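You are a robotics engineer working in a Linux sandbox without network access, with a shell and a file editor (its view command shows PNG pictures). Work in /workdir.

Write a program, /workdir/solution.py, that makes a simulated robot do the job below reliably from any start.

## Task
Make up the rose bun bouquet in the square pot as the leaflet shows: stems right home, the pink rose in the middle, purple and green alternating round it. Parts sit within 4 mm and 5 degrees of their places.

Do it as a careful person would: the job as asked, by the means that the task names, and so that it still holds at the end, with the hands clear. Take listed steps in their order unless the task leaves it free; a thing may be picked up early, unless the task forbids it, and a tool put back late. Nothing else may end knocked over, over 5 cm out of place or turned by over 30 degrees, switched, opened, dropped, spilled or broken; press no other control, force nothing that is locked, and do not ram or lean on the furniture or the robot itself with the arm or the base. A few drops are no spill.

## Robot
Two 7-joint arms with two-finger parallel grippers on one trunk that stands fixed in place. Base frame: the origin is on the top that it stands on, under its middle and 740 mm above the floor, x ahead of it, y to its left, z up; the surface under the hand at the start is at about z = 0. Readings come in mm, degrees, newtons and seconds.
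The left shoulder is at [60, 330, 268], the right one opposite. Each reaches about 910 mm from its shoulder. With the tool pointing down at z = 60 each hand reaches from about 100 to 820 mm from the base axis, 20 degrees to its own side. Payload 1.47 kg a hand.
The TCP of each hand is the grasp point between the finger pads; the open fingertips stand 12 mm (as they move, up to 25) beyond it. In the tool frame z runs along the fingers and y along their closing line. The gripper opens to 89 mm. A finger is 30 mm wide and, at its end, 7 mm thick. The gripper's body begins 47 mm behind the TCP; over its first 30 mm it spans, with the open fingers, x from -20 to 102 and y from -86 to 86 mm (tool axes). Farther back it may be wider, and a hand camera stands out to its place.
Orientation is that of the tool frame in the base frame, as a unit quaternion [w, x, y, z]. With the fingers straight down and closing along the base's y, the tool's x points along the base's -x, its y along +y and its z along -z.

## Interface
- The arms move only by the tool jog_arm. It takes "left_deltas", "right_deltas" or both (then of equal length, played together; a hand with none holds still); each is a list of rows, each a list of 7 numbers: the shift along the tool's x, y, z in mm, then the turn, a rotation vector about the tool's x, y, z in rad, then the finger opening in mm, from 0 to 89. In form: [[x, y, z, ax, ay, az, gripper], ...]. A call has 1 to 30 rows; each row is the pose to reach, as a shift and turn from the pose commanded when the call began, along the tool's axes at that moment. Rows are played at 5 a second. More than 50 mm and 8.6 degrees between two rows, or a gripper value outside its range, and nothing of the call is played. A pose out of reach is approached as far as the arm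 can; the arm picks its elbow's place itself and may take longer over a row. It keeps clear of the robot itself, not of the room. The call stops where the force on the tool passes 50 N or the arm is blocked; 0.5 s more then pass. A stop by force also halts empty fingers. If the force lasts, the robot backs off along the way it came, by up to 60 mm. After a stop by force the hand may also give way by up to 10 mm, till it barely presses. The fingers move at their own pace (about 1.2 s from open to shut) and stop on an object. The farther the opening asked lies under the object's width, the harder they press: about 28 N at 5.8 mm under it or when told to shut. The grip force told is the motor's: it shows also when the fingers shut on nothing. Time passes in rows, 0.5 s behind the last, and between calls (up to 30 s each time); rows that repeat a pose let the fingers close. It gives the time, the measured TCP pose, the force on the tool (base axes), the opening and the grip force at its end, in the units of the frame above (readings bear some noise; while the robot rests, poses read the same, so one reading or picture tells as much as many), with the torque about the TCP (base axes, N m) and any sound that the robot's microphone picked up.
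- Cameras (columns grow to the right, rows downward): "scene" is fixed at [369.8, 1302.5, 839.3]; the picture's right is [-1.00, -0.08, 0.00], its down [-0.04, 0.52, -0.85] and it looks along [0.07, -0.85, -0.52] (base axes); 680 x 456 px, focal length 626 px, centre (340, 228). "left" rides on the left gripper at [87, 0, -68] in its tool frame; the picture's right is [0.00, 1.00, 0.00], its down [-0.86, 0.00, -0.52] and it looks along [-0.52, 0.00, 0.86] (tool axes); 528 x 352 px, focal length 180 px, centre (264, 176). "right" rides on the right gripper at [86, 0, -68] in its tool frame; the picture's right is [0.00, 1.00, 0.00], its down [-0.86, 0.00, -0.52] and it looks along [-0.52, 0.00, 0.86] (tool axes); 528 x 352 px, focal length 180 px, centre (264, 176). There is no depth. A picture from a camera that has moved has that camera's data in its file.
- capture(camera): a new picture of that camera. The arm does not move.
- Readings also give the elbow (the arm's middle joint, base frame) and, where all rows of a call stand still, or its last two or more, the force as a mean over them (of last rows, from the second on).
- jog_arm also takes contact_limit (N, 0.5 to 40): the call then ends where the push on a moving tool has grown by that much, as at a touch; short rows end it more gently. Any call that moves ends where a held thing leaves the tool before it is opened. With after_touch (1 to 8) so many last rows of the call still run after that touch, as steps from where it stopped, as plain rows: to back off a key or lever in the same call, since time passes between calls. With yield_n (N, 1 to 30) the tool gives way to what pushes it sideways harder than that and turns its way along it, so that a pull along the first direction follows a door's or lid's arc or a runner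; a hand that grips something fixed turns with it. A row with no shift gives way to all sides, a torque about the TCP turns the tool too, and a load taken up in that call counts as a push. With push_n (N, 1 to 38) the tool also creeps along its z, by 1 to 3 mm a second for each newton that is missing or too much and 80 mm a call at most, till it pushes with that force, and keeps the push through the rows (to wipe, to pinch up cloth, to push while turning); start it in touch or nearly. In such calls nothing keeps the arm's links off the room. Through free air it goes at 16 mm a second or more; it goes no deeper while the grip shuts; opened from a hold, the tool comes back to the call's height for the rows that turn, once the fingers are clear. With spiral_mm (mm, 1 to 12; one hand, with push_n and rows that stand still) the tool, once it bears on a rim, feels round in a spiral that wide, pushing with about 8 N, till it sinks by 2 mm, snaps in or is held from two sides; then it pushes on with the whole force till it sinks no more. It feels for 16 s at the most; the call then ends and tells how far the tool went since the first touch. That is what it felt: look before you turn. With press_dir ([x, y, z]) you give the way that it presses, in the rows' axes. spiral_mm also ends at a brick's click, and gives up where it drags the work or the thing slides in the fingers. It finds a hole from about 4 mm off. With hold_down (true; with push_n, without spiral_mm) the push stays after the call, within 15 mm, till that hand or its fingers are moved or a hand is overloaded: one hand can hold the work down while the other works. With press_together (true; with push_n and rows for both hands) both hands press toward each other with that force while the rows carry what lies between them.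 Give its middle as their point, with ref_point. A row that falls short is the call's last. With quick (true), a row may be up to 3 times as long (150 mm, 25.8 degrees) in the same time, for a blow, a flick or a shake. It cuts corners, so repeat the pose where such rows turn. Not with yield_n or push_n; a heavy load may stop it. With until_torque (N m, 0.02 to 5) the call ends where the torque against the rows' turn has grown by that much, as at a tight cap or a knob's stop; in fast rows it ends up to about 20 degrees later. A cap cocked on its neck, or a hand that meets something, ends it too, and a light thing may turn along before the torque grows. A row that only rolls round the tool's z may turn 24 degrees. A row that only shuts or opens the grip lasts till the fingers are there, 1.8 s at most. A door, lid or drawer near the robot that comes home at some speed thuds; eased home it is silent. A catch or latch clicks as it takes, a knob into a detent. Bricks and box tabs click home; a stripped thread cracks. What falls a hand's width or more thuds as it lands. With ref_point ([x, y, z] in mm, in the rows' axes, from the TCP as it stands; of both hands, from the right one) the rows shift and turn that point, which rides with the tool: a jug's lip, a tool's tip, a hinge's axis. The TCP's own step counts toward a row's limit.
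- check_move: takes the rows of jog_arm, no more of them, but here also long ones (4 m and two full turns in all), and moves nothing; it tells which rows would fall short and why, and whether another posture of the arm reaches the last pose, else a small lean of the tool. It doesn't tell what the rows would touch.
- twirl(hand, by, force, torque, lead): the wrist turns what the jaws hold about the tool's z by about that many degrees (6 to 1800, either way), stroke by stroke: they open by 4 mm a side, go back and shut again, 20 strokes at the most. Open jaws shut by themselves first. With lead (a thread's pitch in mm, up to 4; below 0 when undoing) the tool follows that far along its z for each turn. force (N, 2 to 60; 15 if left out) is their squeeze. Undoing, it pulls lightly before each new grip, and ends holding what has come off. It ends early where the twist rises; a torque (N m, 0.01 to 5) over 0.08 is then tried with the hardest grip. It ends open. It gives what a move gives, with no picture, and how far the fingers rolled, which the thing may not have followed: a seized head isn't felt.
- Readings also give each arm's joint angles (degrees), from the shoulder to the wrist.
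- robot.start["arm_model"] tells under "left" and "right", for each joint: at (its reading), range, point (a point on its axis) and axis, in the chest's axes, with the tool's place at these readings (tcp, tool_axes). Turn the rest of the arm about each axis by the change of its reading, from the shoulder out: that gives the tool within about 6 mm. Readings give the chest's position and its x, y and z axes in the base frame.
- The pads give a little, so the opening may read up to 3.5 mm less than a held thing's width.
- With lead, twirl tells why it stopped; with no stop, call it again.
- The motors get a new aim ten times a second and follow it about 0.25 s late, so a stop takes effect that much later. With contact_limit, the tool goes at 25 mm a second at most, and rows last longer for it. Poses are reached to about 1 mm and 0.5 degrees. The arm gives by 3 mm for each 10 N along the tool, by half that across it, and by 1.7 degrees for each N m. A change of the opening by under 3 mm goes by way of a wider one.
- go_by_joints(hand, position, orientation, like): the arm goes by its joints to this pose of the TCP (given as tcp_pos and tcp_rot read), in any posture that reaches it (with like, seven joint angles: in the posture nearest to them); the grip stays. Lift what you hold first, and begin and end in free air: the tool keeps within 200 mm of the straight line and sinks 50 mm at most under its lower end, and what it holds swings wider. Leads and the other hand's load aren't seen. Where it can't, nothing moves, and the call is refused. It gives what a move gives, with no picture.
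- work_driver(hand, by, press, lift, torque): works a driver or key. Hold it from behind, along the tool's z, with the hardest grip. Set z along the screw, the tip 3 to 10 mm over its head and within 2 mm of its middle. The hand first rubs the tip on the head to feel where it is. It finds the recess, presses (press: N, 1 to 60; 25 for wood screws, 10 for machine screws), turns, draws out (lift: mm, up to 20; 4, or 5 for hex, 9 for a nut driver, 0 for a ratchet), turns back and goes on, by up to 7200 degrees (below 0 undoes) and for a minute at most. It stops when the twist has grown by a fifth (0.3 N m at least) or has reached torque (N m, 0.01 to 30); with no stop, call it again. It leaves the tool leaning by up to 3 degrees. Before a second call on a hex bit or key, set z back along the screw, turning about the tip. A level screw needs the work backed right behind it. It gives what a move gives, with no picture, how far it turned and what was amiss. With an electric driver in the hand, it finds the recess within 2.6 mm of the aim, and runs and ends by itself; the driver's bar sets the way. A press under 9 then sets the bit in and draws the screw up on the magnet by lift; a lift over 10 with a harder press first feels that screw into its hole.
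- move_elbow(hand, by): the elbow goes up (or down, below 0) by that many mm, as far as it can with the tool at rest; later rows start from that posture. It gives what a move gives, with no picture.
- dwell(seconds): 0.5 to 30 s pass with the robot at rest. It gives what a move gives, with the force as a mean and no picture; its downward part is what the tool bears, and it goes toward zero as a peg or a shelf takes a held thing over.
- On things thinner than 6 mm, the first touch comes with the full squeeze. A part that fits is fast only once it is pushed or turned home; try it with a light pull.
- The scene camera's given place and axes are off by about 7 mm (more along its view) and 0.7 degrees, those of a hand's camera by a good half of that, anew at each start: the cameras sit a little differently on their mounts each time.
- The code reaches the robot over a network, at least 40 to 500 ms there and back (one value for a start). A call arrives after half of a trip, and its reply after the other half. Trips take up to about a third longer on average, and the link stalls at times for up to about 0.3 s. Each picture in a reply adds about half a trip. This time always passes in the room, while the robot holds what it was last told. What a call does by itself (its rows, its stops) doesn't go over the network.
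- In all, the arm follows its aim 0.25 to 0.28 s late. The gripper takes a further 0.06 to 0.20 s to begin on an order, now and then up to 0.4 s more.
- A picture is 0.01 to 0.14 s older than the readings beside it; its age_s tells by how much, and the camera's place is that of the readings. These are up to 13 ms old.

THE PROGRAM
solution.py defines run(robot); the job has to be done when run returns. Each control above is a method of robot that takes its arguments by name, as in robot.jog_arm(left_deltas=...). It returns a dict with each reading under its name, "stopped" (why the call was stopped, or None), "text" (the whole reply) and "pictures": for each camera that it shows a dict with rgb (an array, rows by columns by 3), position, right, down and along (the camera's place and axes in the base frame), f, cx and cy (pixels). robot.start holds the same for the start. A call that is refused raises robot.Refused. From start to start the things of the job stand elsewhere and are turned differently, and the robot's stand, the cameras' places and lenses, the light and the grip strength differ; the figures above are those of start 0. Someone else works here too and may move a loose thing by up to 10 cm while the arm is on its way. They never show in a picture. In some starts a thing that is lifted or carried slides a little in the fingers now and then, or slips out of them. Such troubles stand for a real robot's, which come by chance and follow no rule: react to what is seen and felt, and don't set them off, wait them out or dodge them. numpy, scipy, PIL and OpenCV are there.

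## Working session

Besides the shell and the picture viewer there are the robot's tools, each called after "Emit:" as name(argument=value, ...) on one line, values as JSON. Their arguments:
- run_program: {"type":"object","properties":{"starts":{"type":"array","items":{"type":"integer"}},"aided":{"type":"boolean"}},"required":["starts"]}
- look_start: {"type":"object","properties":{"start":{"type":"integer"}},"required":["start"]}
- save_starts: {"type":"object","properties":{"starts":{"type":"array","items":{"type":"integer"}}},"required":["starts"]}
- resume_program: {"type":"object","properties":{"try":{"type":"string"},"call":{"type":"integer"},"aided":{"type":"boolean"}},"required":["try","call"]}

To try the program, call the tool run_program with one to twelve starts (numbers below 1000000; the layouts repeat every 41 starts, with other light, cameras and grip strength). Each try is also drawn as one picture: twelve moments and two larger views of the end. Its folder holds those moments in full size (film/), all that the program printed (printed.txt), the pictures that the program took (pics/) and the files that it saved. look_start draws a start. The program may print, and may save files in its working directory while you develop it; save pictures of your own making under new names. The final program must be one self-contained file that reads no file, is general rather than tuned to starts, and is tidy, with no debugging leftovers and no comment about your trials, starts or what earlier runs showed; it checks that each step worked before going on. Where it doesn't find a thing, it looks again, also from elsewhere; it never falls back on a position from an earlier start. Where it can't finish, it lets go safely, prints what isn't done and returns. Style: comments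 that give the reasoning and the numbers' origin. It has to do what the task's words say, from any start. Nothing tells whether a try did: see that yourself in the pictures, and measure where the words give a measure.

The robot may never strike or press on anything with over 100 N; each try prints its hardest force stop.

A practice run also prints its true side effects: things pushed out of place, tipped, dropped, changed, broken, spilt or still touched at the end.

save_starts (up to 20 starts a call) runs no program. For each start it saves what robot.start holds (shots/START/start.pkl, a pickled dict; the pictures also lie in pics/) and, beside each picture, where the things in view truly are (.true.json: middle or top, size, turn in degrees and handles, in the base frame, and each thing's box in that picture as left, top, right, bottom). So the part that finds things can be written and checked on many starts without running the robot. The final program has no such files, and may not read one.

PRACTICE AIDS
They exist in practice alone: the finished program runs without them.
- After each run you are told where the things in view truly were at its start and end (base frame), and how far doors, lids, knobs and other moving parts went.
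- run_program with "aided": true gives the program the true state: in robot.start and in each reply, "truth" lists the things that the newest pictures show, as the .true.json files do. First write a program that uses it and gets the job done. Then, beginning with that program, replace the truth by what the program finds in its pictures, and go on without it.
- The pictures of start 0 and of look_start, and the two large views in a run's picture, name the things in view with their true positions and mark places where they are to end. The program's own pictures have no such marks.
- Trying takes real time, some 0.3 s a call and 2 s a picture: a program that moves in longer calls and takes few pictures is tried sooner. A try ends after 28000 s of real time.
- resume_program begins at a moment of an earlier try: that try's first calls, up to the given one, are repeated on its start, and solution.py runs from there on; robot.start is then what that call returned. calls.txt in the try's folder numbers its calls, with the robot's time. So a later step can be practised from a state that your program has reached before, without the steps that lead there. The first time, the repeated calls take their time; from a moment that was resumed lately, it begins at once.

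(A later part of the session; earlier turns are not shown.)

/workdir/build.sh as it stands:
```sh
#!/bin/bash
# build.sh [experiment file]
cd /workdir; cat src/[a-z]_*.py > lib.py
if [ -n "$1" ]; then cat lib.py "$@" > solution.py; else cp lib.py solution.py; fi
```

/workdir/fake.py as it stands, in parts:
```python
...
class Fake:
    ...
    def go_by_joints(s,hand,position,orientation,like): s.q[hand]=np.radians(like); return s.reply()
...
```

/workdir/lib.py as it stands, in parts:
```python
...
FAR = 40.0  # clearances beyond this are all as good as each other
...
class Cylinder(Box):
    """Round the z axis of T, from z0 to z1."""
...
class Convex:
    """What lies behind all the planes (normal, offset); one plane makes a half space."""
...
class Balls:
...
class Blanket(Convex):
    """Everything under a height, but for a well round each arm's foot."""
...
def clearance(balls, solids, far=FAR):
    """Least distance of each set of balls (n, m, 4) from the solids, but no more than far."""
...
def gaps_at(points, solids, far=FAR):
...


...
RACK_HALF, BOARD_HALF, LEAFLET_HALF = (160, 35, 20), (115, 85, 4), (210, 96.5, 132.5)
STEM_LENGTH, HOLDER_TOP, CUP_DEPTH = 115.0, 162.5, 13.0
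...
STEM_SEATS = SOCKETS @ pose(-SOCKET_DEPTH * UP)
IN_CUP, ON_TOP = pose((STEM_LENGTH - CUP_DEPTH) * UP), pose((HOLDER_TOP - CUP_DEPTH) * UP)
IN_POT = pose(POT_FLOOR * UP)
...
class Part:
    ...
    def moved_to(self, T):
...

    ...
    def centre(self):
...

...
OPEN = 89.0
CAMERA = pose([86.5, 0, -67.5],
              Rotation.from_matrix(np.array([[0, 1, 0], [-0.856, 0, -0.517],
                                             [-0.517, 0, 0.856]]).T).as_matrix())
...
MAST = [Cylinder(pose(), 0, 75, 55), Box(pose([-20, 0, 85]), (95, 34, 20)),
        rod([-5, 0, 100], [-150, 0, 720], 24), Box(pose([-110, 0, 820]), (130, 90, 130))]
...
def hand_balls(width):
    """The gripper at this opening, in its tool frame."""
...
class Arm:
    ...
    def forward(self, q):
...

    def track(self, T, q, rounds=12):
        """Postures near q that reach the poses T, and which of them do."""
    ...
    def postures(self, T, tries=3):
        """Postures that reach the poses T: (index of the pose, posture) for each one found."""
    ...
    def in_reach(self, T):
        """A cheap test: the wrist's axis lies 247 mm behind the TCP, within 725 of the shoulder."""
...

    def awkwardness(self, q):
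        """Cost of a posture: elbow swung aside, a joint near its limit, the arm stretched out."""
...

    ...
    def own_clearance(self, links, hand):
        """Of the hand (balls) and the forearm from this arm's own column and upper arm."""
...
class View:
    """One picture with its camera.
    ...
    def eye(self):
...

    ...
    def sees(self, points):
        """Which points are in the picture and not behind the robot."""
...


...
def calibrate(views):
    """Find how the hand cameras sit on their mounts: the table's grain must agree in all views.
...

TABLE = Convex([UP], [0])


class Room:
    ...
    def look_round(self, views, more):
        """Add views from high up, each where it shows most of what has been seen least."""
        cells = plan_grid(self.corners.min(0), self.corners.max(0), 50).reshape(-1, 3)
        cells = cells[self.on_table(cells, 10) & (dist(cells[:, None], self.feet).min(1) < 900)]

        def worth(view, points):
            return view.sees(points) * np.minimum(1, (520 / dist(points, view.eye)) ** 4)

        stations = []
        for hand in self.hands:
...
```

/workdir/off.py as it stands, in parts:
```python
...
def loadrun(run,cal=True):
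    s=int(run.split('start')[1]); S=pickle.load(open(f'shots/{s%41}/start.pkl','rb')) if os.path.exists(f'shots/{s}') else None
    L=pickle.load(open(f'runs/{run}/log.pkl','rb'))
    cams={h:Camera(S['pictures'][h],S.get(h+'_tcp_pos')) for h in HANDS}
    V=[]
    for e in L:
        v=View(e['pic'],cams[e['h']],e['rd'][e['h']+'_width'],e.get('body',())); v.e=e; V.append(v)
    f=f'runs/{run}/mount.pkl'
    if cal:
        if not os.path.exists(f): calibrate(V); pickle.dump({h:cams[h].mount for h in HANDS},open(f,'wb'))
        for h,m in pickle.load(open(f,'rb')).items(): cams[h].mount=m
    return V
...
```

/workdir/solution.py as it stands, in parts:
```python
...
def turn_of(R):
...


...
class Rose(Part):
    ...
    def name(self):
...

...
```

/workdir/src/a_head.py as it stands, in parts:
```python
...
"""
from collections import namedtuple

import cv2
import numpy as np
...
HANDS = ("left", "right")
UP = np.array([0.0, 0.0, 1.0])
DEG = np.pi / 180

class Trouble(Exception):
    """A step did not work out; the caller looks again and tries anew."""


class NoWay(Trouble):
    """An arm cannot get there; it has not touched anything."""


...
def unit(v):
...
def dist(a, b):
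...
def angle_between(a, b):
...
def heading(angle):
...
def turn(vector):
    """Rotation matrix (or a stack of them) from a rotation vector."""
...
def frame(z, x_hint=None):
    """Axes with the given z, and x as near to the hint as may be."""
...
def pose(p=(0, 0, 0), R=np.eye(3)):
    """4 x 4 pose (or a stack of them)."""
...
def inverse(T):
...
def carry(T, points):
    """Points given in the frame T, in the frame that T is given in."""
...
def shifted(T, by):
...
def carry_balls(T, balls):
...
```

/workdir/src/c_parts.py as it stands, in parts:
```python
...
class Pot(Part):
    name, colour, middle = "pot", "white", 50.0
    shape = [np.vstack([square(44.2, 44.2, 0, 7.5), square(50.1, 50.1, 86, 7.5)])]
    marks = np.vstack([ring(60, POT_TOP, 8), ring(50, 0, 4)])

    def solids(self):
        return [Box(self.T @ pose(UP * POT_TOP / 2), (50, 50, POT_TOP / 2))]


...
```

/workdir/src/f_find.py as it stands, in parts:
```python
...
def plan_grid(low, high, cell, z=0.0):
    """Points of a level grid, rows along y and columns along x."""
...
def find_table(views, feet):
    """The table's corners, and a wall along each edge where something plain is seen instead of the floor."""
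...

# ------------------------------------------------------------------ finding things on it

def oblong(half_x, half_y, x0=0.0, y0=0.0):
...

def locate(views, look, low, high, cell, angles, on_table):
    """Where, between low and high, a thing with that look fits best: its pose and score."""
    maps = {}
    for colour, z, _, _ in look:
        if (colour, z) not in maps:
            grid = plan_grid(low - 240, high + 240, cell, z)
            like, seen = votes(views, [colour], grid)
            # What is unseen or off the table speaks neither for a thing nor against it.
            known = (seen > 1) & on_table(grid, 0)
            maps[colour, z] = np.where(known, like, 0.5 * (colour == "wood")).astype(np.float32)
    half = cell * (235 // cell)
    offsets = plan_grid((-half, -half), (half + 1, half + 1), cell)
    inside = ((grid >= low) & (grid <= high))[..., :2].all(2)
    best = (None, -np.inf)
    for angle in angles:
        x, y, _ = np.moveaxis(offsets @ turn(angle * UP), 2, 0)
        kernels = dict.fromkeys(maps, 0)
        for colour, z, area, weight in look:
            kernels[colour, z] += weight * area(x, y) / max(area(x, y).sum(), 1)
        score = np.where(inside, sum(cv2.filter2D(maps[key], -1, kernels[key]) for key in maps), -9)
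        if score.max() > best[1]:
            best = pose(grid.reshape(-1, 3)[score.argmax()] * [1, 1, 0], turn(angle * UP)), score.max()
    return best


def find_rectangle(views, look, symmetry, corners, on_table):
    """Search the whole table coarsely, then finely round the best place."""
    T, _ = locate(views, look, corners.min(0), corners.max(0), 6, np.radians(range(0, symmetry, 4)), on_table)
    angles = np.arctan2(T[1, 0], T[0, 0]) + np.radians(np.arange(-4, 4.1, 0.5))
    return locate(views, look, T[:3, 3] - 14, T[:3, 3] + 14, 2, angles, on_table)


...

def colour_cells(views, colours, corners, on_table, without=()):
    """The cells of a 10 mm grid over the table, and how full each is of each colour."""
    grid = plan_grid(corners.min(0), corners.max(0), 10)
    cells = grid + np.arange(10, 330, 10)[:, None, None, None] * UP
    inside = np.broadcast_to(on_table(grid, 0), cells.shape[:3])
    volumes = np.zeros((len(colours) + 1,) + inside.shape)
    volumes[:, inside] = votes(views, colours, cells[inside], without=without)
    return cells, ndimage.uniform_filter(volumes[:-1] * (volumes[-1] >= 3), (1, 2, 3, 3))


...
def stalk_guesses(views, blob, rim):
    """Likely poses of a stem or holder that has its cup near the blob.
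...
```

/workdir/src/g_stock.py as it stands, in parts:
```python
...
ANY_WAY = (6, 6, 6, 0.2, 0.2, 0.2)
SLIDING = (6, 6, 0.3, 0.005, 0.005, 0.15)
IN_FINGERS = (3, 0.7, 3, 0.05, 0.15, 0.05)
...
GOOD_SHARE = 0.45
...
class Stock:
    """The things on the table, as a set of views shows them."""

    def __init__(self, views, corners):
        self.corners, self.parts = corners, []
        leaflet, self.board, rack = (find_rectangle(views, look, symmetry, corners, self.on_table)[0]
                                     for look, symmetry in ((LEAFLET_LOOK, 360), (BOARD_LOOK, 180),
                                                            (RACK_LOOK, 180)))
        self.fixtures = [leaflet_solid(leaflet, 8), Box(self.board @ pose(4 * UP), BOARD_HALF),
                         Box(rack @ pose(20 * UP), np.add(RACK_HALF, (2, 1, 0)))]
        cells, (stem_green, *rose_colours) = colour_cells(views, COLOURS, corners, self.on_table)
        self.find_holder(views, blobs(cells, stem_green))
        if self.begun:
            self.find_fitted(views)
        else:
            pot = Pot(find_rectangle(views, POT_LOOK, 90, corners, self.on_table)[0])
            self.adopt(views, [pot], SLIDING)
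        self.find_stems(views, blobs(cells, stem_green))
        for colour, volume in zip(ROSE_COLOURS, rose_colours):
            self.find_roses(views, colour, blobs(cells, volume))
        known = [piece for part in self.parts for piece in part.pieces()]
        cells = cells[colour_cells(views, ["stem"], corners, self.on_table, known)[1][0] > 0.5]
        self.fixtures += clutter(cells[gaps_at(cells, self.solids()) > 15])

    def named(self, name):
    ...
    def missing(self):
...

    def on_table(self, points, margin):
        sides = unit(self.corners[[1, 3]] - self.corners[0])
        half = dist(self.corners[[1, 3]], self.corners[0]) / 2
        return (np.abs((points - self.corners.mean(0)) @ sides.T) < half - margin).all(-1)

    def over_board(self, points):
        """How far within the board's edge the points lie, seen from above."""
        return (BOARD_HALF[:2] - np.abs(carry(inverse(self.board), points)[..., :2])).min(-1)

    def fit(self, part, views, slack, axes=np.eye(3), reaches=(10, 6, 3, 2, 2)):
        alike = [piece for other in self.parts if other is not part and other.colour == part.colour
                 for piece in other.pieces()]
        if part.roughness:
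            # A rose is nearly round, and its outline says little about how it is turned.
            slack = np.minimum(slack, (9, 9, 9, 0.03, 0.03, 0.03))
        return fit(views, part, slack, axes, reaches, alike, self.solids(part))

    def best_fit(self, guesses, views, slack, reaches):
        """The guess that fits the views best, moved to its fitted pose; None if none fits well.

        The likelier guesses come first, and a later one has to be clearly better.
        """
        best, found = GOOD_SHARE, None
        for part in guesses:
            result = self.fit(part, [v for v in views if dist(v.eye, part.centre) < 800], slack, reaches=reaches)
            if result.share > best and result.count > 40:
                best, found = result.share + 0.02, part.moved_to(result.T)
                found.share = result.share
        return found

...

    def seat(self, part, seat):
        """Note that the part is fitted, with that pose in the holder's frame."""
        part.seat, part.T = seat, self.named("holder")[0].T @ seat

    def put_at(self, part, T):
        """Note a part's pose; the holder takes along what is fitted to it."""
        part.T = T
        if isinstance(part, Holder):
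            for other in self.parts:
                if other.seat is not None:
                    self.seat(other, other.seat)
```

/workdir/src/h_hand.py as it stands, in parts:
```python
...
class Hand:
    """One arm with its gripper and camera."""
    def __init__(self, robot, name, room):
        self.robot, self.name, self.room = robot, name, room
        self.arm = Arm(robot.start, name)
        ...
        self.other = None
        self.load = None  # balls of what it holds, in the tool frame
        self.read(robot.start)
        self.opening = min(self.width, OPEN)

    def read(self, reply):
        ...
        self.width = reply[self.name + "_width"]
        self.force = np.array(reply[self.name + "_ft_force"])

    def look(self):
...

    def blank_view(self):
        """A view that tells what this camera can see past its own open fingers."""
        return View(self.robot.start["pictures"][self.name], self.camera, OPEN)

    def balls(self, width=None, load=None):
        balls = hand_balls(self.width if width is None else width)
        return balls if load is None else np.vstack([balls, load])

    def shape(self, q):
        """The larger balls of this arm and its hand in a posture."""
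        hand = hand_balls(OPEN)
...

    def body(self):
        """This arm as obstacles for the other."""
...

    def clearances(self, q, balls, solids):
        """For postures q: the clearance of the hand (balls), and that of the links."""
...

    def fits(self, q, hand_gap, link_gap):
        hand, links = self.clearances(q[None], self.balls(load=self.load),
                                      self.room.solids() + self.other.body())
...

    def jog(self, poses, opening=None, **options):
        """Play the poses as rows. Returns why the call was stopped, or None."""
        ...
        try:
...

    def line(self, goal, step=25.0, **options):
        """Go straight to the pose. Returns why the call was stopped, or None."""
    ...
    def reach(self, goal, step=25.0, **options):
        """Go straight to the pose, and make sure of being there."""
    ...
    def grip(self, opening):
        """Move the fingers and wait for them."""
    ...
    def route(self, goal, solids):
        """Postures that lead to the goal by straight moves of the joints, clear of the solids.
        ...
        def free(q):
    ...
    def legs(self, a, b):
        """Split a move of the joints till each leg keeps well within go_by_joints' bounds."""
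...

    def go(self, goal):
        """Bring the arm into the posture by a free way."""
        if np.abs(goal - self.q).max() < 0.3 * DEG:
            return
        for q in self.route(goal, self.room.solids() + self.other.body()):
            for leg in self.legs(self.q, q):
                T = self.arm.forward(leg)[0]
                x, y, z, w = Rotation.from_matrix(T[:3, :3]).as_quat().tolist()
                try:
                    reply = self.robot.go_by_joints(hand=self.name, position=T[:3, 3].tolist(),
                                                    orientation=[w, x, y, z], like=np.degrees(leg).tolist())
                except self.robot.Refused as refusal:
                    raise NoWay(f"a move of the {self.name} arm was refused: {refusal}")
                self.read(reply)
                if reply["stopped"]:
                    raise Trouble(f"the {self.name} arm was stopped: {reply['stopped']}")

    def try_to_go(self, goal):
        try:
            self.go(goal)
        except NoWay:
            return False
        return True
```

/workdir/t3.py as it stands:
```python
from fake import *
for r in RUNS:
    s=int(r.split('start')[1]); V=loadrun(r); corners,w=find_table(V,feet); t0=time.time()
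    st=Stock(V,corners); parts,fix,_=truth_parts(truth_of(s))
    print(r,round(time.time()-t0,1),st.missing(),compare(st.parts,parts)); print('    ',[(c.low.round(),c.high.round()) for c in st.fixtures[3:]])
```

```bash
cd /workdir; python3 - <<'E'
s=open('src/g_stock.py').read()
s=s.replace('''            if result.share > best and result.count > 40:
''','''            # Only what stands in the rack's holes can be partly inside it.
            sunk = clearance(carry_balls(result.T, part.balls)[None], [TABLE] + self.fixtures[1:3])[0] < -5
            if result.share > best and result.count > 40 and not (sunk and result.T[2, 2] < 0.98):
''')
s=s.replace('''            result = self.fit(part, [v for v in views if dist(v.eye, part.centre) < 800], slack, reaches=reaches)
''','''            near = [view for view in views if dist(view.eye, part.centre) < 800]
            result = self.fit(part, near, slack, reaches=reaches)
''')
s=s.replace('''KIT = {''','''TABLE = Convex([UP], [0])
KIT = {''')
s=s.replace('''    def seat(self, part, seat):''','''    def stands_flat(self, rose):
        """A rose's base is 36 mm across; with its middle just off the board, it leans on the edge."""
        return rose.tilt < 20 * DEG and not -24 < self.over_board(rose.centre) < 4

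    def free_spots(self, part, room):
        """Places on the table or the board with that much room round them, the roomiest first."""
        spots = plan_grid(self.corners.min(0), self.corners.max(0), 25).reshape(-1, 3)
        on_board = (self.over_board(spots) > 30) & isinstance(part, Rose)
        spots[on_board, 2] = 2 * BOARD_HALF[2]
        solids = MAST + [solid for solid in self.solids(part) if solid is not self.fixtures[1]]
        gap = np.min([gaps_at(spots + z * UP, solids, 160) for z in (20, 80)], 0)
        gap = np.where(on_board, gap, np.minimum(gap, -self.over_board(spots)))
        order = np.argsort(-gap - 200 * on_board)
        return spots[order[(gap[order] > room) & self.on_table(spots[order], 100)]]

    def seat(self, part, seat):''')
s=s.replace('''        part.T = T
        if isinstance(part, Holder):''','''        part.T = T
        if isinstance(part, Rose) and part.seat is None and self.stands_flat(part):
            floor = 2 * BOARD_HALF[2] * (self.over_board(part.centre) > 0)
            if abs(T[2, 3] - floor) < 4:
                part.T = pose([*part.centre[:2], floor])
        if isinstance(part, Holder):''')
open('src/g_stock.py','w').write(s)

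s=open('src/a_head.py').read()
s=s.replace('''class Trouble(Exception):
    """A step did not work out; the caller looks again and tries anew."""


class NoWay(Trouble):
    """An arm cannot get there; it has not touched anything."""
''','''class Trouble(Exception):
    """A step did not work out, and things may no longer be where they were: look round anew."""


class Hitch(Trouble):
    """A step did not work out, but all is still where it is thought to be: try it another way."""
''')
open('src/a_head.py','w').write(s)

s=open('src/h_hand.py').read()
s=s.replace('NoWay','Hitch')
s=s.replace('''        self.load = None  # balls of what it holds, in the tool frame
''','''        self.part = self.grasp = None  # what it holds, and how
        self.shunned = []  # postures that it failed to get to
''')
s=s.replace('''        self.force = np.array(reply[self.name + "_ft_force"])
''','''        self.pressing = reply[self.name + "_finger_force"] > 3
        if self.part:
            self.part.T = self.T @ inverse(self.grasp.T)

    @property
    def load(self):
        """Balls of what it holds, in the tool frame."""
        return carry_balls(inverse(self.grasp.T), self.part.balls) if self.part else np.zeros((0, 4))

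    def holds(self):
        """Whether the fingers still bear on the part."""
        return bool(self.part) and self.pressing and abs(self.width - self.grasp.width) < 3.5
''')
i=s.index('    def blank_view'); j=s.index('    def shape(')
s=s[:i]+'''    def blank_view(self):
        """A view that tells what this camera can see past its own fingers and their load."""
        view = View(self.robot.start["pictures"][self.name], self.camera, self.width)
        view.body = carry_balls(view.tool, self.load)
        return view

    def balls(self):
        return np.vstack([hand_balls(self.width), self.load])

'''+s[j:]
s=s.replace("self.balls(load=self.load)","self.balls()")
i=s.index('    def fits('); j=s.index('    def jog(')
s=s[:i]+'''    def obstacles(self, *but):
        return self.room.solids(self.part, *but) + self.other.body()

    def cost(self, q):
        """How little the arm likes postures: those that are awkward, far off, or have failed."""
        failed = sum(np.abs(q - bad).max(1) < 0.3 for bad in self.shunned)
        return self.arm.awkwardness(q) + 0.03 * np.abs(q - self.q).sum(1) + 6 * failed

'''+s[j:]
i=s.index('    def go(self, goal)')
s=s[:i]+'''    def go(self, goal):
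        """Bring the arm into the posture by a free way."""
        if np.abs(goal - self.q).max() < 0.3 * DEG:
            return
        try:
            for q in self.route(goal, self.obstacles()):
                for leg in self.legs(self.q, q):
                    self.swing(leg)
        except Hitch:
            self.shunned.append(goal)
            raise

    def swing(self, q):
        T = self.arm.forward(q)[0]
        x, y, z, w = Rotation.from_matrix(T[:3, :3]).as_quat().tolist()
        try:
            reply = self.robot.go_by_joints(hand=self.name, position=T[:3, 3].tolist(),
                                            orientation=[w, x, y, z], like=np.degrees(q).tolist())
        except self.robot.Refused as refusal:
            raise Hitch(f"a move of the {self.name} arm was refused: {refusal}")
        self.read(reply)
        if reply["stopped"]:
            raise Trouble(f"the {self.name} arm was stopped: {reply['stopped']}")

    def go_to_best(self, q, cost):
        """Go to the cheapest of the postures that is clear and can be got to; tells which, or None."""
        if not len(q):
            return None
        hand, links = self.clearances(q, self.balls(), self.obstacles())
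        clear = np.flatnonzero((hand > 25) & (links > 15))
        for k in clear[np.argsort(cost[clear])][:4]:
            try:
                self.go(q[k])
                return k
            except Hitch:
                continue
        return None


'''
open('src/h_hand.py','w').write(s)
E
cat > src/j_room.py <<'E'
# ------------------------------------------------------------------ looking

class Room:
    """What is known of the surroundings, and the looking that finds it out."""

    def __init__(self, robot):
        self.hands = [Hand(robot, name, self) for name in HANDS]
        self.hands[0].other, self.hands[1].other = self.hands[::-1]
        self.feet = np.array([hand.arm.foot for hand in self.hands])
        self.rng = np.random.default_rng(0)
        self.corners, self.walls, self.stock, self.views = None, [], None, []

    def solids(self, *but):
        # Till they are found, things may stand anywhere; the tallest, a plant, is 300 mm high.
        things = self.stock.solids(*but) if self.stock else [Blanket(300, self.feet)]
        return [TABLE] + MAST + self.walls + things

    def survey(self):
        """Find all things from high up; where one is missing, look from more places."""
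        first = self.stock is None
        for hand in self.hands:
            self.rise(hand)
        self.views = self.first_look() if first else []
        for more in (10 if first else 14, 8, 8):
            self.stock = None
            self.look_round(more)
            if first:
                calibrate(self.views)
                self.corners, self.walls = find_table(self.views, self.feet)
            self.stock = Stock(self.views, self.corners)
            if not self.stock.missing():
                return

    def rise(self, hand):
        """Bring the open hand up over everything."""
        hand.grip(OPEN)
        if self.stock is None:
            hand.line(shifted(hand.T, UP * max(400 - hand.T[2, 3], 0)), 45)
        elif hand.T[2, 3] < 350:
            self.make_way(hand, [])

    def first_look(self):
        """Turn each wrist round: that shows the table and the walls, with the arms still."""
        views = []
        for hand in self.hands:
            for roll in np.radians([135, 45, -45, -135]) * (1 if hand.q[6] > 0 else -1):
                with suppress(Hitch):
                    hand.go(np.r_[hand.q[:6], roll])
                    views.append(hand.look())
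        self.corners, self.walls = find_table(views, self.feet)
        return views

    def high_postures(self, hand, spots):
        """Poses and postures with the fingers pointing down, high over the spots."""
        n = len(spots)
        T = pose(spots + UP * self.rng.uniform(355, 420, (n, 1)),
                 frame(np.tile(-UP, (n, 1)), heading(self.rng.uniform(0, 2 * np.pi, n))))
        T = T[hand.arm.in_reach(T)]
        index, q = hand.arm.postures(T, 1)
        return T[index], q

    def look_round(self, more):
        """Add views from high up, each where it shows most of what has been seen least."""
        cells = plan_grid(self.corners.min(0), self.corners.max(0), 50).reshape(-1, 3)
        cells = cells[on_table(self.corners, cells, 10) & (dist(cells[:, None], self.feet).min(1) < 900)]

        def worth(view, points):
            return view.sees(points) * np.minimum(1, (520 / dist(points, view.eye)) ** 4)

        stations = {}
        for hand in self.hands:
            view = hand.blank_view()
            T, q = self.high_postures(hand, self.rng.choice(cells, 300))
            stations[hand] = q, np.array([worth(view, carry(view.tool @ back, cells)) for back in inverse(T)])
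        for _ in range(more):
            cover = sum((worth(view, cells) for view in self.views), np.zeros(len(cells)))
            # Each camera needs seven views or so to be calibrated.
            gain = {hand: shows @ np.exp(-cover / 1.5) / (1 + hand.cost(q) / 3)
                    * (1 + (sum(view.camera is hand.camera for view in self.views) < 7))
                    for hand, (q, shows) in stations.items()}
            for hand in sorted(self.hands, key=lambda hand: -gain[hand].max()):
                k = hand.go_to_best(stations[hand][0], -gain[hand])
                if k is not None:
                    self.views.append(hand.look())
                    stations[hand][1][k] = 0
                    break

    def make_way(self, hand, places):
        """Take this arm up, and out of the way that the other needs to work at the places."""
        shoulder = hand.other.arm.foot + 450 * UP
        lanes = [np.linspace(place + 350 * UP, end, 8) for place in places for end in (place, shoulder)]
        lanes = [Balls(np.c_[lane, np.zeros(len(lane))]) for lane in lanes]

        def crowding(q):
            balls = np.array([hand.shape(posture) for posture in q])
            return (330 - clearance(balls[:, 8:], lanes, 330)) / 30

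        n = 150
        spots = hand.arm.foot + heading(self.rng.uniform(0, 2 * np.pi, n)) * self.rng.uniform(300, 480, (n, 1))
        q = self.high_postures(hand, spots)[1]
        cost = crowding(q) + hand.cost(q)
        if hand.T[2, 3] < 350 or crowding([hand.q])[0] > 1.5:
            hand.go_to_best(q, cost)

    def view_of(self, hand, part, earlier=()):
        """A close picture in which the part is in plain sight, from another side than the earlier ones."""
        n, marks, view = 500, carry(part.T, part.marks), hand.blank_view()
        aim = marks.mean(0)
        R = frame(-UP + self.rng.normal(0, 0.4, (n, 3)) * (1, 1, 0), heading(self.rng.uniform(0, 2 * np.pi, n)))
        # The part is to appear in the middle of the picture's upper half, which the fingers leave free.
        ray = np.c_[self.rng.uniform(-0.6, 0.6, n), self.rng.uniform(-0.55, 0, n), np.ones(n)]
        far = self.rng.uniform(170, 330, n)
        T = pose(aim - (R @ carry(CAMERA, unit(ray) * far[:, None])[..., None])[..., 0], R)
        keep = hand.arm.in_reach(T) & (clearance(carry_balls(T, hand.balls()), hand.obstacles()) > 27)
        index, q = hand.arm.postures(T[keep], 1)
        T, far = T[keep][index], far[keep][index]
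        eyes = carry(T, CAMERA[:3, 3])
        rays = marks[:, None] + unit(eyes[:, None] - marks)[:, :, None] * np.geomspace(8, 160, 8)[:, None]
        rays = np.concatenate([rays, 0 * rays[..., :1]], 3).reshape(-1, 8, 4)
        seen = (clearance(rays, self.solids(part, hand.part), 1) > 0).reshape(-1, len(marks))
        seen &= view.sees(carry(view.tool @ inverse(T), marks))
        cost = 8 * (1 - seen.mean(1)) + far / 80 + 0.5 * hand.cost(q) + 0.1 * np.abs(q - hand.q).sum(1)
        for other in earlier:
            cost += 4 * np.maximum(1 - angle_between(eyes - aim, other.eye - aim) / (55 * DEG), 0)
        if hand.go_to_best(q, cost) is None:
            raise Hitch(f"the {hand.name} hand cannot get a look at the {part.name}")
        return hand.look()

    def study(self, hand, part):
        """Measure a part's pose, and those of its loose neighbours, from two close pictures."""
        stock, views = self.stock, []
        for _ in range(2):
            views.append(self.view_of(hand, part, views))
        standing = isinstance(part, (Pot, Holder)) and part.tilt < 2 * DEG
        result = stock.fit(part, views, SLIDING if standing else ANY_WAY)
        if isinstance(part, Stem) and result.share < 0.75:
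            # From afar a stem's rod may have been hidden, so its direction is sought anew.
            guesses = [result.T] + stalk_guesses(views, carry(part.T, 106 * UP), STEM_LENGTH)
            result = max((stock.fit(part, views, ANY_WAY, T=T) for T in guesses), key=lambda r: r.count)
        if result.share < GOOD_SHARE:
            raise Trouble(f"the {part.name} is not where it was")
        stock.put_at(part, result.T)
        for other in stock.parts:
            if other is not part and other.seat is None and dist(other.centre, part.centre) < 130:
                result = stock.fit(other, views, SLIDING)
                if result.share > 0.6 and result.count > 100:
                    stock.put_at(other, result.T)
        self.check(part, views[-1])

    def check(self, part, view):
        """See in one picture that a part is still in its place, and follow it if it has slid a little."""
        result = self.stock.fit(part, [view], SLIDING)
        if result.share < GOOD_SHARE:
            raise Trouble(f"the {part.name} is not where it was")
        moved = dist(carry(result.T, part.marks), carry(part.T, part.marks)).max()
        if moved > 2:
            self.stock.put_at(part, result.T)
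        return moved


E
mv src/i_plan.py src/k_plan.py
python3 - <<'E'
s=open('src/a_head.py').read()
s=s.replace("from collections import namedtuple\n","from collections import namedtuple\nfrom contextlib import suppress\n")
open('src/a_head.py','w').write(s)
s=open('src/g_stock.py').read()
i=s.index('    def on_table('); j=s.index('    def over_board')
s=s[:i]+s[j:]
s=s.replace(", corners, self.on_table, known)",", corners, known)").replace(", corners, self.on_table)",", corners)").replace("self.on_table(spots[order], 100)","on_table(self.corners, spots[order], 100)")
s=s.replace("reaches=(10, 6, 3, 2, 2)):\n","reaches=(10, 6, 3, 2, 2), T=None):\n")
s=s.replace("        return fit(views, part, slack, axes, reaches, alike, self.solids(part))","        start = part if T is None else part.moved_to(T)\n        return fit(views, start, slack, axes, reaches, alike, self.solids(part))")
open('src/g_stock.py','w').write(s)
s=open('src/f_find.py').read()
s=s.replace("angles, on_table):","angles, corners):").replace("corners, on_table):","corners):").replace("corners, on_table, without","corners, without")
s=s.replace("on_table(grid, 0)","on_table(corners, grid, 0)").replace("4)), on_table)","4)), corners)").replace("angles, on_table)","angles, corners)")
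s=s.replace('''# ------------------------------------------------------------------ finding things on it
''','''def on_table(corners, points, margin):
    sides = unit(corners[[1, 3]] - corners[0])
    half = dist(corners[[1, 3]], corners[0]) / 2
    return (np.abs((points - corners.mean(0)) @ sides.T) < half - margin).all(-1)


# ------------------------------------------------------------------ finding things on it
''')
open('src/f_find.py','w').write(s)
E
cat > src/k_plan.py <<'E'
# ------------------------------------------------------------------ planning a transfer

APPROACH, LIFT, RETREAT = 70.0, 90.0, 60.0

# A straight way in and out again: the tool's pose at contact, the fingers' opening when they are
# off the part, and the posture in which the way in begins.
Stroke = namedtuple("Stroke", "cost hand grasp T opening q")
NO_STROKE = Stroke(np.inf, *[None] * 5)


def cheapest(strokes):
    return min(strokes, key=lambda stroke: stroke.cost, default=NO_STROKE)


def best_stroke(hand, grasp, T, opening, legs, solids):
    """The best of the tool poses T, each with its straight legs (shift, balls, balls at the far end)."""
    gap = np.where(hand.arm.in_reach(T), FAR, 0)
    for shift, balls, end_balls in legs:
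        for share in (0, 0.12, 0.3, 0.5, 0.75, 1):
            live = gap > 2
            at = carry_balls(shifted(T, share * shift)[live], end_balls if share == 1 else balls)
            # The far end is where free moves begin, and those are less exact.
            gap[live] = np.minimum(gap[live], clearance(at, solids, 15) - 5 * share ** 2)
    index, q = hand.arm.postures(T[gap > 2])
    if not len(q):
        return NO_STROKE
    index = np.flatnonzero(gap > 2)[index]
    ends, worst = [], 0
    for shift, balls, _ in legs:
        at = q
        for share in (0, 0.5, 1):
            at, reached = hand.arm.track(shifted(T, share * shift)[index], at)
            link_gap = hand.link_clearance(at, balls, solids)
            cost = hand.cost(at) + 30 / np.maximum(link_gap, 1)
            worst = np.maximum(worst, np.where(reached & (link_gap > 8), cost, np.inf))
        ends.append(at)
    # Gaps beyond 8 mm are well over what the pictures and the arm can be off by.
    cost = worst + 12 / np.minimum(gap[index], 8)
    k = cost.argmin()
    return Stroke(cost[k], hand, grasp, T[index[k]], opening, ends[0][k])


def plan_pick(hand, part, grasp, solids):
    """Come in along the fingers, shut them, and lift straight up."""
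    T = part.T @ part.symmetry @ grasp.T
    held = hand_balls(grasp.width)
    loaded = np.vstack([held, carry_balls(inverse(grasp.T), part.balls)])
    for play, cost in ((18, 0), (9, 1.5)):
        wide = hand_balls(grasp.width + play)
        stroke = best_stroke(hand, grasp, T, grasp.width + play,
                             [(-APPROACH * T[:, :3, 2], wide, wide), (LIFT * UP, held, loaded)], solids)
        if stroke.cost < np.inf:
            return stroke._replace(cost=stroke.cost + cost + grasp.cost)
    return NO_STROKE


def plan_put(hand, part, grasp, goal, way_in, solids):
    """Bring the part to the goal from way_in beside it, open a little, and draw back along the fingers."""
    T = goal @ part.symmetry @ grasp.T
    held, wide = hand_balls(grasp.width), hand_balls(grasp.width + 9)
    loaded = np.vstack([held, carry_balls(inverse(grasp.T), part.balls)])
    return best_stroke(hand, grasp, T, grasp.width + 9,
                       [(way_in, held, loaded), (-RETREAT * T[:, :3, 2], wide, wide)], solids)


# A place in the bouquet: the part that takes the new one up, and the new one's pose in its frame.
Place = namedtuple("Place", "base offset")
# What to do with a part: pick it so, then fit it to the place or (rest not None) lay it down so.
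Plan = namedtuple("Plan", "cost part pick place rest")
NO_PLAN = Plan(np.inf, *[None] * 4)


def plan_fit(hand, part, grasp, place, solids):
    goal = place.base.T @ place.offset
    return plan_put(hand, part, grasp, goal, part.entry * goal[:3, 2], solids)


def resting_poses(room, part):
    """Poses in which the part could be laid down in the open, without end."""
    spots = room.stock.free_spots(part, 40 if isinstance(part, Rose) else 85)
    spots = spots[np.abs(dist(spots[:, None], room.feet).min(1) - 420) < 220]
    while len(spots):
        spot = spots[int(len(spots) * room.rng.uniform() ** 3)]
        yield pose(spot, turn(UP * room.rng.uniform(0, 2 * np.pi))) @ part.rest


def plan_relay(room, part, picks, fits, solids):
    """Lay the part down so that it can be picked again for one of the fits (strokes), by either hand."""
    plans = []
    for rest in islice(resting_poses(room, part), 150):
        second = min((fit.cost + plan_pick(fit.hand, part.moved_to(rest), fit.grasp, solids(fit.hand, part)).cost
                      for fit in fits), default=0)
        for pick in picks * bool(second < np.inf):
            put = plan_put(pick.hand, part, pick.grasp, rest, LIFT * UP, solids(pick.hand, part))
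            if put.cost < np.inf:
                plans.append(Plan(pick.cost + put.cost + second, part, pick, None, rest))
                break
        if len(plans) >= 6:
            break
    return min(plans, key=lambda plan: plan.cost, default=NO_PLAN)


def plan_transfer(room, parts, places, hands, solids):
    """The next thing to do toward getting one of the parts into one of the places.

    The hardest place goes first, while there is a choice of parts for it.
    """
    fits = [[plan_fit(hand, parts[0], grasp, place, solids(hand, *parts)) for hand in room.hands
             for grasp in parts[0].grasps if grasp.exact] for place in places]
    place, fits = max(zip(places, fits), key=lambda pair: cheapest(pair[1]).cost % np.finfo(float).max)
    fits = sorted((fit for fit in fits if fit.cost < np.inf), key=lambda fit: fit.cost + fit.grasp.cost)
    direct = [Plan(pick.cost + fit.cost, part, pick, place, None)
              for part in parts if not isinstance(part, Rose) or room.stock.stands_flat(part)
              for fit in fits if fit.hand in hands
              for pick in [plan_pick(fit.hand, part, fit.grasp, solids(fit.hand, part))]]
    best = min(direct, key=lambda plan: plan.cost, default=NO_PLAN)
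    # A transfer without any difficulty costs about 5.
    if best.cost < 12 or not fits:
        return best
    picks = {part: sorted((plan_pick(hand, part, grasp, solids(hand, part)) for hand in hands
                           for grasp in part.grasps), key=lambda pick: pick.cost) for part in parts}
    for part in sorted(parts, key=lambda part: picks[part][0].cost):
        relay = plan_relay(room, part, [pick for pick in picks[part][:5] if pick.cost < np.inf],
                           fits[:3], solids) if picks[part][0].cost < np.inf else NO_PLAN
        if relay.cost < best.cost + 3:
            return relay._replace(place=place)
    return best


E
python3 - <<'E'
s=open('src/a_head.py').read()
s=s.replace("from contextlib import suppress\n","from contextlib import suppress\nfrom itertools import islice\n")
open('src/a_head.py','w').write(s)
s=open('src/h_hand.py').read()
i=s.index('    def clearances('); j=s.index('    def obstacles(')
s=s[:i]+'''    def link_clearance(self, q, balls, solids):
        """For postures q: how clear the links are of the solids, and the hand (balls) of its own arm."""
        links, hand = self.arm.balls(q), carry_balls(self.arm.forward(q), balls)
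        return np.minimum(clearance(links, solids), self.arm.own_clearance(links, hand))

    def clearances(self, q, balls, solids):
        """For postures q: the clearance of the hand (balls), and that of the links."""
        return clearance(carry_balls(self.arm.forward(q), balls), solids), self.link_clearance(q, balls, solids)

'''+s[j:]
open('src/h_hand.py','w').write(s)
s=open('src/k_plan.py').read()
s=s.replace("cheapest(pair[1]).cost % np.finfo(float).max","np.nan_to_num(cheapest(pair[1]).cost, posinf=0)")
open('src/k_plan.py','w').write(s)
E
cat > src/m_job.py <<'E'
# ------------------------------------------------------------------ the job

class Job:
    def __init__(self, robot):
        self.room = Room(robot)

    @property
    def stock(self):
        return self.room.stock

    def taken(self, seat):
        """The part that is fitted there (a pose in the holder's frame), or None."""
        return next((part for part in self.stock.parts if part.seat is not None
                     and dist(part.seat[:3, 3], seat[:3, 3]) < 10), None)

    def next_step(self):
        """The leaflet's first step that is not done: the name of the part wanted, and its places."""
        if not self.stock.begun:
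            return "holder", [Place(pot, IN_POT) for pot in self.stock.named("pot")]
        holder = self.stock.named("holder")[0]
        stems = [self.taken(seat) for seat in STEM_SEATS]
        if not all(stems):
            return "stem", [Place(holder, seat) for seat, stem in zip(STEM_SEATS, stems) if not stem]
        roses = [self.taken(seat @ IN_CUP) for seat in STEM_SEATS]
        for colour in ("green", "purple"):
            # Colours alternate: the next cup must not have this one, nor the opposite cup the other.
            places = [Place(stems[k], IN_CUP) for k in range(4) if not roses[k] and all(
                (rose.colour == colour) == ((k - i) % 2 == 0) for i, rose in enumerate(roses) if rose)]
            if places:
                return colour + " rose", places
        return None if self.taken(ON_TOP) else ("pink rose", [Place(holder, ON_TOP)])

    def transfer(self, name, places):
        """Fit one such part, or lay one out so that it can be fitted next."""
        room = self.room
        parts = [part for part in self.stock.named(name) if part.seat is None]
        if not parts or not places:
            raise Trouble(f"the {name if places else 'pot'} is not to be found")
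        # For the first choice the other arm counts as out of the way, but for its shoulder.
        plan = plan_transfer(room, parts, places, room.hands,
                             lambda hand, *but: room.solids(*but) + hand.other.shoulder())
        if not plan.part:
            raise Trouble(f"there is no way to get a {name} into its place")
        hand, part, base = plan.pick.hand, plan.part, plan.place.base
        room.make_way(hand.other, [part.centre, base.centre] + ([] if plan.rest is None else [plan.rest[:3, 3]]))
        hand.grip(OPEN)
        if isinstance(base, Pot):
            room.study(hand, base)
        room.study(hand, part)
        plan = plan_transfer(room, [part], [plan.place], [hand], lambda h, *but: (
            h.obstacles(*but) if h is hand else room.solids(*but) + hand.shoulder()))
        if not plan.part:
            raise Hitch(f"seen from close by, the {hand.name} hand cannot take the {name}")
        self.pick(part, plan.pick)
        if plan.rest is None:
            self.fit(hand, plan.place)
        else:
            self.lay_down(hand, plan.rest)

    def pick(self, part, stroke):
        hand, start = stroke.hand, part.T
        hand.grip(stroke.opening)
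        hand.go(stroke.q)
        back = hand.T
        try:
            # Someone may move it up to the last moment.
            for goal in (stroke.T, None):
                if self.room.check(part, hand.look()) > 3.5:
                    raise Hitch(f"the {part.name} has shifted")
                if goal is not None:
                    hand.reach(goal, 5, contact_limit=8)
            hand.grip(stroke.grasp.width - part.squeeze)
            hand.part, hand.grasp = part, stroke.grasp._replace(T=inverse(part.T) @ hand.T)
            if not hand.holds():
                hand.part, part.T = None, start
                raise Trouble(f"the fingers shut to {hand.width:.0f} mm, which is not the {part.name}")
        except Trouble:
            hand.grip(stroke.opening)
            hand.line(back)
            raise
        # The fingers centre it between them.
        off = carry(inverse(hand.grasp.T), carry(stroke.grasp.T, np.zeros(3))[2] * UP)[1]
        hand.grasp = hand.grasp._replace(T=hand.grasp.T @ pose([0, off, 0]))
        hand.reach(shifted(hand.T, LIFT * UP), 12)
        self.measure_hold(hand, hand.look())

    def measure_hold(self, hand, view):
        """See how the part lies in the fingers now."""
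        part = hand.part
        part.T = view.tool @ inverse(hand.grasp.T)
        result = self.stock.fit(part, [view], IN_FINGERS, view.tool[:3, :3])
        if not hand.holds() or result.share < GOOD_SHARE:
            raise Trouble(f"the {part.name} has slipped")
        hand.grasp = hand.grasp._replace(T=inverse(result.T) @ view.tool)
        part.T = result.T

    def fit(self, hand, place):
        """Put the held part into its place, right home."""
        room, part = self.room, hand.part
        root = place.base if isinstance(place.base, Pot) else self.stock.named("holder")[0]
        view = room.view_of(hand, root)
        self.measure_hold(hand, view)
        room.check(root, view)
        stroke = plan_fit(hand, part, hand.grasp, place, hand.obstacles())
        if not stroke.hand:
            raise Hitch(f"as it is held, the {part.name} cannot be fitted")
        hand.go(stroke.q)
        # The part's turn about its own axis stays as planned while the rest is corrected.
        offset = inverse(place.base.T) @ stroke.T @ inverse(stroke.grasp.T)

        def over(height):
            return place.base.T @ offset @ pose(height * UP) @ hand.grasp.T

        try:
            for attempt in range(3):
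                hand.reach(over(part.depth + 12), 15)
                view = hand.look()
                self.measure_hold(hand, view)
                if root is not place.base or isinstance(part, Stem):
                    room.check(root, view)
                hand.reach(over(part.depth + 5))
                touched = hand.line(over(-6), 3, contact_limit=4)
                short = carry(inverse(place.base.T @ offset), part.T[:3, 3])[2]
                if not hand.holds() or not touched:
                    raise Trouble(f"the {part.name} met nothing in its place")
                if short < 4:
                    break
            else:
                raise Trouble(f"the {part.name} stops {short:.0f} mm short of its place")
            if isinstance(part, Stem):
                hand.line(over(short - 6), 2, contact_limit=10)
        except Trouble:
            hand.line(over(part.entry), 15)
            raise
        self.let_go(hand)
        if isinstance(part, Holder):
            part.T = place.base.T @ offset
            self.stock.seat(part, np.eye(4))
            self.stock.seat(place.base, inverse(IN_POT))
            room.study(hand, part)
        else:
            self.stock.seat(part, place.base.seat @ place.offset)

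    def let_go(self, hand):
        opening, hand.part = hand.width + 9, None
        hand.grip(opening)
        hand.line(hand.T @ pose(-RETREAT * UP), 12)

    def lay_down(self, hand, rest=None):
        """Lay the held part down in that pose, or else wherever there is room."""
        part = hand.part
        for rest in [rest] * (rest is not None) + list(islice(resting_poses(self.room, part), 200)):
            stroke = plan_put(hand, part, hand.grasp, rest, LIFT * UP, hand.obstacles())
            if stroke.hand:
                break
        else:
            raise Trouble(f"there is no room to lay the {part.name} down")
        hand.go(stroke.q)
        hand.reach(shifted(stroke.T, 20 * UP))
        hand.line(shifted(stroke.T, -6 * UP), 3, contact_limit=4)
        self.let_go(hand)
        part.T = stroke.T @ inverse(stroke.grasp.T)

    def free_hands(self):
        for hand in self.room.hands:
            if hand.part:
                hand.grip(hand.opening)
                if hand.holds():
                    self.lay_down(hand)
                hand.part = None

    def work(self):
        stale = True
        for _ in range(45):
            try:
                self.free_hands()
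                if stale:
                    self.room.survey()
                    stale = False
                step = self.next_step()
                if not step:
                    for hand in self.room.hands:
                        self.room.rise(hand)
                    return
                self.transfer(*step)
            except Trouble as trouble:
                print(f"Setback: {trouble}.")
                stale = stale or not isinstance(trouble, Hitch)


def run(robot):
    Job(robot).work()
E
python3 - <<'E'
s=open('src/h_hand.py').read()
s=s.replace('''    def link_clearance(''','''    def shoulder(self):
        """What of this arm cannot make way for the other."""
        return self.arm.column + [Cylinder(pose(self.arm.foot), 205, 450, 105)]

    def link_clearance(''')
open('src/h_hand.py','w').write(s)
E
./build.sh; python3 t3.py | grep -v '^   ' | sed 's/gre.*//' | head -1
```

```text
Traceback (most recent call last):
  File "/workdir/t3.py", line 4, in <module>
    st=Stock(V,corners); parts,fix,_=truth_parts(truth_of(s))
  File "/workdir/lib.py", line 1066, in __init__
    self.adopt(views, [pot], SLIDING)
    ~~~~~~~~~~^^^^^^^^^^^^^^^^^^^^^^^
  File "/workdir/lib.py", line 1117, in adopt
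    found = self.best_fit(guesses, views, slack, (4, 3, 2, 2))
  File "/workdir/lib.py", line 1110, in best_fit
    sunk = clearance(carry_balls(result.T, part.balls)[None], [TABLE] + self.fixtures[1:3])[0] < -5
                                           ^^^^^^^^^^
AttributeError: 'Pot' object has no attribute 'balls'
```

```bash
cd /workdir; sed -i 's/^    marks = np.vstack(\[ring(60, POT_TOP, 8), ring(50, 0, 4)\])/    balls = np.array([(0, 0, 44, 44.0)])\n&/' src/c_parts.py; ./build.sh; python3 t3.py | grep -v '^   ' | sed 's/gre.*//' | head -1; ls runs/010_start0 runs/010_start0/pics | head -30; du -sh runs; df -h . | tail -1; python3 -c "
import pickle,cv2
L=pickle.load(open('runs/010_start0/log.pkl','rb'))
import glob
f=sorted(glob.glob('runs/010_start0/pics/*left.png'))
print(f[:3],[abs(cv2.imread(x)[...,::-1].astype(int)-L[0]['pic']['rgb']).max() for x in f[:3]], len(f), sum(l['h']=='left' for l in L))"
```

```text
009_start0 8.1 [] hol0.80:[0 1 0]/0 pot0.78:[0 1 0]/0 ste0.65:[1 1 0]/2 ste0.68:[0 1 0]/1 ste0.76:[1 1 0]/1 ste0.62:[-15   3   0]/34 
runs/010_start0:
calls.txt
film
film.png
log.pkl
pics
printed.txt
solution.py

runs/010_start0/pics:
000_left.json
000_left.png
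000_right.json
000_right.png
000_scene.json
000_scene.png
008_left.json
008_left.png
010_left.json
010_left.png
025_left.json
025_left.png
029_left.json
029_left.png
031_left.json
031_left.png
033_left.json
033_left.png
037_left.json
037_left.png
382M	runs
/dev/vda        252G  1.9G   80G   3% /
['runs/010_start0/pics/000_left.png', 'runs/010_start0/pics/008_left.png', 'runs/010_start0/pics/010_left.png'] [np.int64(248), np.int64(0), np.int64(234)] 26 25
```

```bash
cd /workdir; cat > dev.py <<'E'

import pickle,time,traceback
np.set_printoptions(suppress=True,precision=1,linewidth=200)
TR=[]; LOG=[]; TRUTH=[[]]
def tr(*a): TR.append(f'[{len([1 for k,r in LOG if not isinstance(r,str)])}] '+' '.join(map(str,a)))
class Rec:
    def __init__(s,r): s.r=r; s.start=r.start; s.Refused=r.Refused; s.n=0
    def __getattr__(s,k):
        f=getattr(s.r,k)
        def g(**kw):
            try: r=f(**kw)
            except s.Refused as e:
                LOG.append((k,str(e))); tr('REFUSED',k,e,{a:np.round(b,1).tolist() if a!='hand' else b for a,b in kw.items() if 'delt' not in a}); raise
            q=dict(r)
            if r.get('pictures'): q['pictures']={c:{a:b for a,b in p.items() if a!='rgb'} for c,p in r['pictures'].items()}
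            LOG.append((k,q))
            if r.get('truth'): TRUTH[0]=r['truth']
            if k=='capture': tr('  pic',s.n,kw['camera']); s.n+=1
            else:
                h=kw.get('hand') or ('left' if 'left_deltas' in kw else 'right')
                extra=[l[:110] for l in r['text'].split('\n') if l and not l.startswith(('time','left_','right_','chest','left joints','right joints'))]
                if extra or 'contact_limit' in kw: tr('  ',k,h,r[h+'_tcp_pos'],'F',r[h+'_ft_force'],'w',r[h+'_width'],r[h+'_finger_force'],extra or '')
            return r
        return g
def truth_err(name,T,part):
    best=''
    ts=[t for t in TRUTH[0] if {'pot':'gift','holder':'holder','stem':'cupped'}.get(name,name.split()[0]+' steamed') in t['name']]
    if ts:
        c=carry(T,UP*{'pot':43.5,'holder':81.7,'stem':57.5}.get(name,20.8)); t=min(ts,key=lambda t:dist(t['centre'],c))
        best=f"err {c-t['centre']} tilt {np.degrees(angle_between(T[:3,2],UP)):.1f}/{t['tilt']}"
    return best
_fit=Stock.fit
def fit_(self,part,views,slack,*a,**k):
    r=_fit(self,part,views,slack,*a,**k)
    if len(views)<5:
        d=inverse(k.get('T',part.T))@r.T
        tr('    fit',part.name,len(views),'H' if slack is IN_FINGERS else 'S' if slack is SLIDING else 'A',f'{r.share:.2f}/{r.count}','moved',part.moved_to(r.T).centre-part.centre,f'{np.degrees(np.linalg.norm(turn_of(d[:3,:3]))):.1f}',truth_err(part.name,r.T,part))
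    return r
Stock.fit=fit_
def wrap(cls,name,before=None,after=None):
    f=getattr(cls,name) if isinstance(cls,type) else cls[name]
    def g(*a,**k):
        if before: tr(name,before(*a,**k))
        t=time.process_time(); r=f(*a,**k)
        if after: tr(name,'->',after(r,*a,**k),f'{time.process_time()-t:.1f}s')
        return r
    setattr(cls,name,g) if isinstance(cls,type) else cls.__setitem__(name,g)
def lean(g): return f'{np.degrees(np.arctan2(-g.T[2,0],-g.T[2,2])):.0f}/{g.width:.0f}'
wrap(globals(),'plan_transfer',after=lambda p,*a:f"{p.part.name} {p.part.centre} cost {p.cost:.1f} {p.pick.hand.name} {lean(p.pick.grasp)} open {p.pick.opening} "+('direct' if p.rest is None else f'relay {p.rest[:3,3]}') if p.part else 'NONE')
wrap(Room,'survey',after=lambda r,s:f"{len(s.views)} views, walls {len(s.walls)}, missing {s.stock.missing()} "+' '.join(f"{p.name[:3]}{'*' if p.seat is not None else ''}{p.centre.round()}" for p in s.stock.parts))
for n in ('pick','fit','lay_down'): wrap(Job,n,before=lambda *a:'')
_print=print
def print(*a):
    tr('PRINT',*a); _print(f'[{len(LOG)}]',*a)
_run=run
def run(robot):
    t=time.process_time()
    try: _run(Rec(robot))
    except BaseException:
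        tr(traceback.format_exc()); _print(traceback.format_exc()[-600:])
    open('trace.txt','w').write('\n'.join(TR)); pickle.dump((robot.start,LOG),open('log.pkl','wb'))
    _print('cpu',round(time.process_time()-t))
E
cat > replay.py <<'E'
# replay.py run  -> runs the run's own solution.py (or, with 'new', the present one) against the logged replies
import sys,pickle,glob,cv2,os
def replayer(run):
    start,LOG=pickle.load(open(f'runs/{run}/log.pkl','rb'))
    pics=[f for f in sorted(glob.glob(f'runs/{run}/pics/*.png'),key=lambda f:int(os.path.basename(f).split('_')[0])) if not os.path.basename(f).startswith('000')]
    class Stop(BaseException): pass
    class R:
        class Refused(Exception): pass
        def __init__(s): s.start=start; s.i=0; s.p=0; s.until=1e9; s.Stop=Stop
        def __getattr__(s,k):
            def g(**kw):
                if s.i>=min(len(LOG),s.until): raise Stop()
                k0,r=LOG[s.i]; s.i+=1
                assert k0==k,(s.i,k0,k)
                if isinstance(r,str): raise s.Refused(r)
                if k=='capture':
                    r=dict(r); r['pictures']={c:dict(p,rgb=cv2.imread(pics[s.p])[...,::-1].copy()) for c,p in r['pictures'].items()}; s.p+=1
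                return r
            return g
    return R()
E
cat > pics.py <<'E'
import sys,glob,cv2,os,numpy as np
# pics.py run i,j,k cols scale
P=[f for f in sorted(glob.glob(f'runs/{sys.argv[1]}/pics/*.png'),key=lambda f:int(os.path.basename(f).split('_')[0])) if not os.path.basename(f).startswith('000')]
I=[j for a in sys.argv[2].split(',') for j in (range(int(a.split('-')[0]),int(a.split('-')[1])+1) if '-' in a else [int(a)])]
s=float(sys.argv[4]); c=int(sys.argv[3]); ims=[]
for i in I:
    im=cv2.resize(cv2.imread(P[i]),(int(528*s),int(352*s)),interpolation=cv2.INTER_CUBIC); cv2.putText(im,str(i),(3,20),0,.7,(0,255,255),2); ims.append(im)
while len(ims)%c: ims.append(ims[0]*0)
cv2.imwrite('v/a.png',np.vstack([np.hstack(ims[i:i+c]) for i in range(0,len(ims),c)]))
E
sed -i 's/for _ in range(45):/for _ in range(22):/' src/m_job.py; ./build.sh dev.py; python3 -c "import solution"
```

```text
(no output)
```

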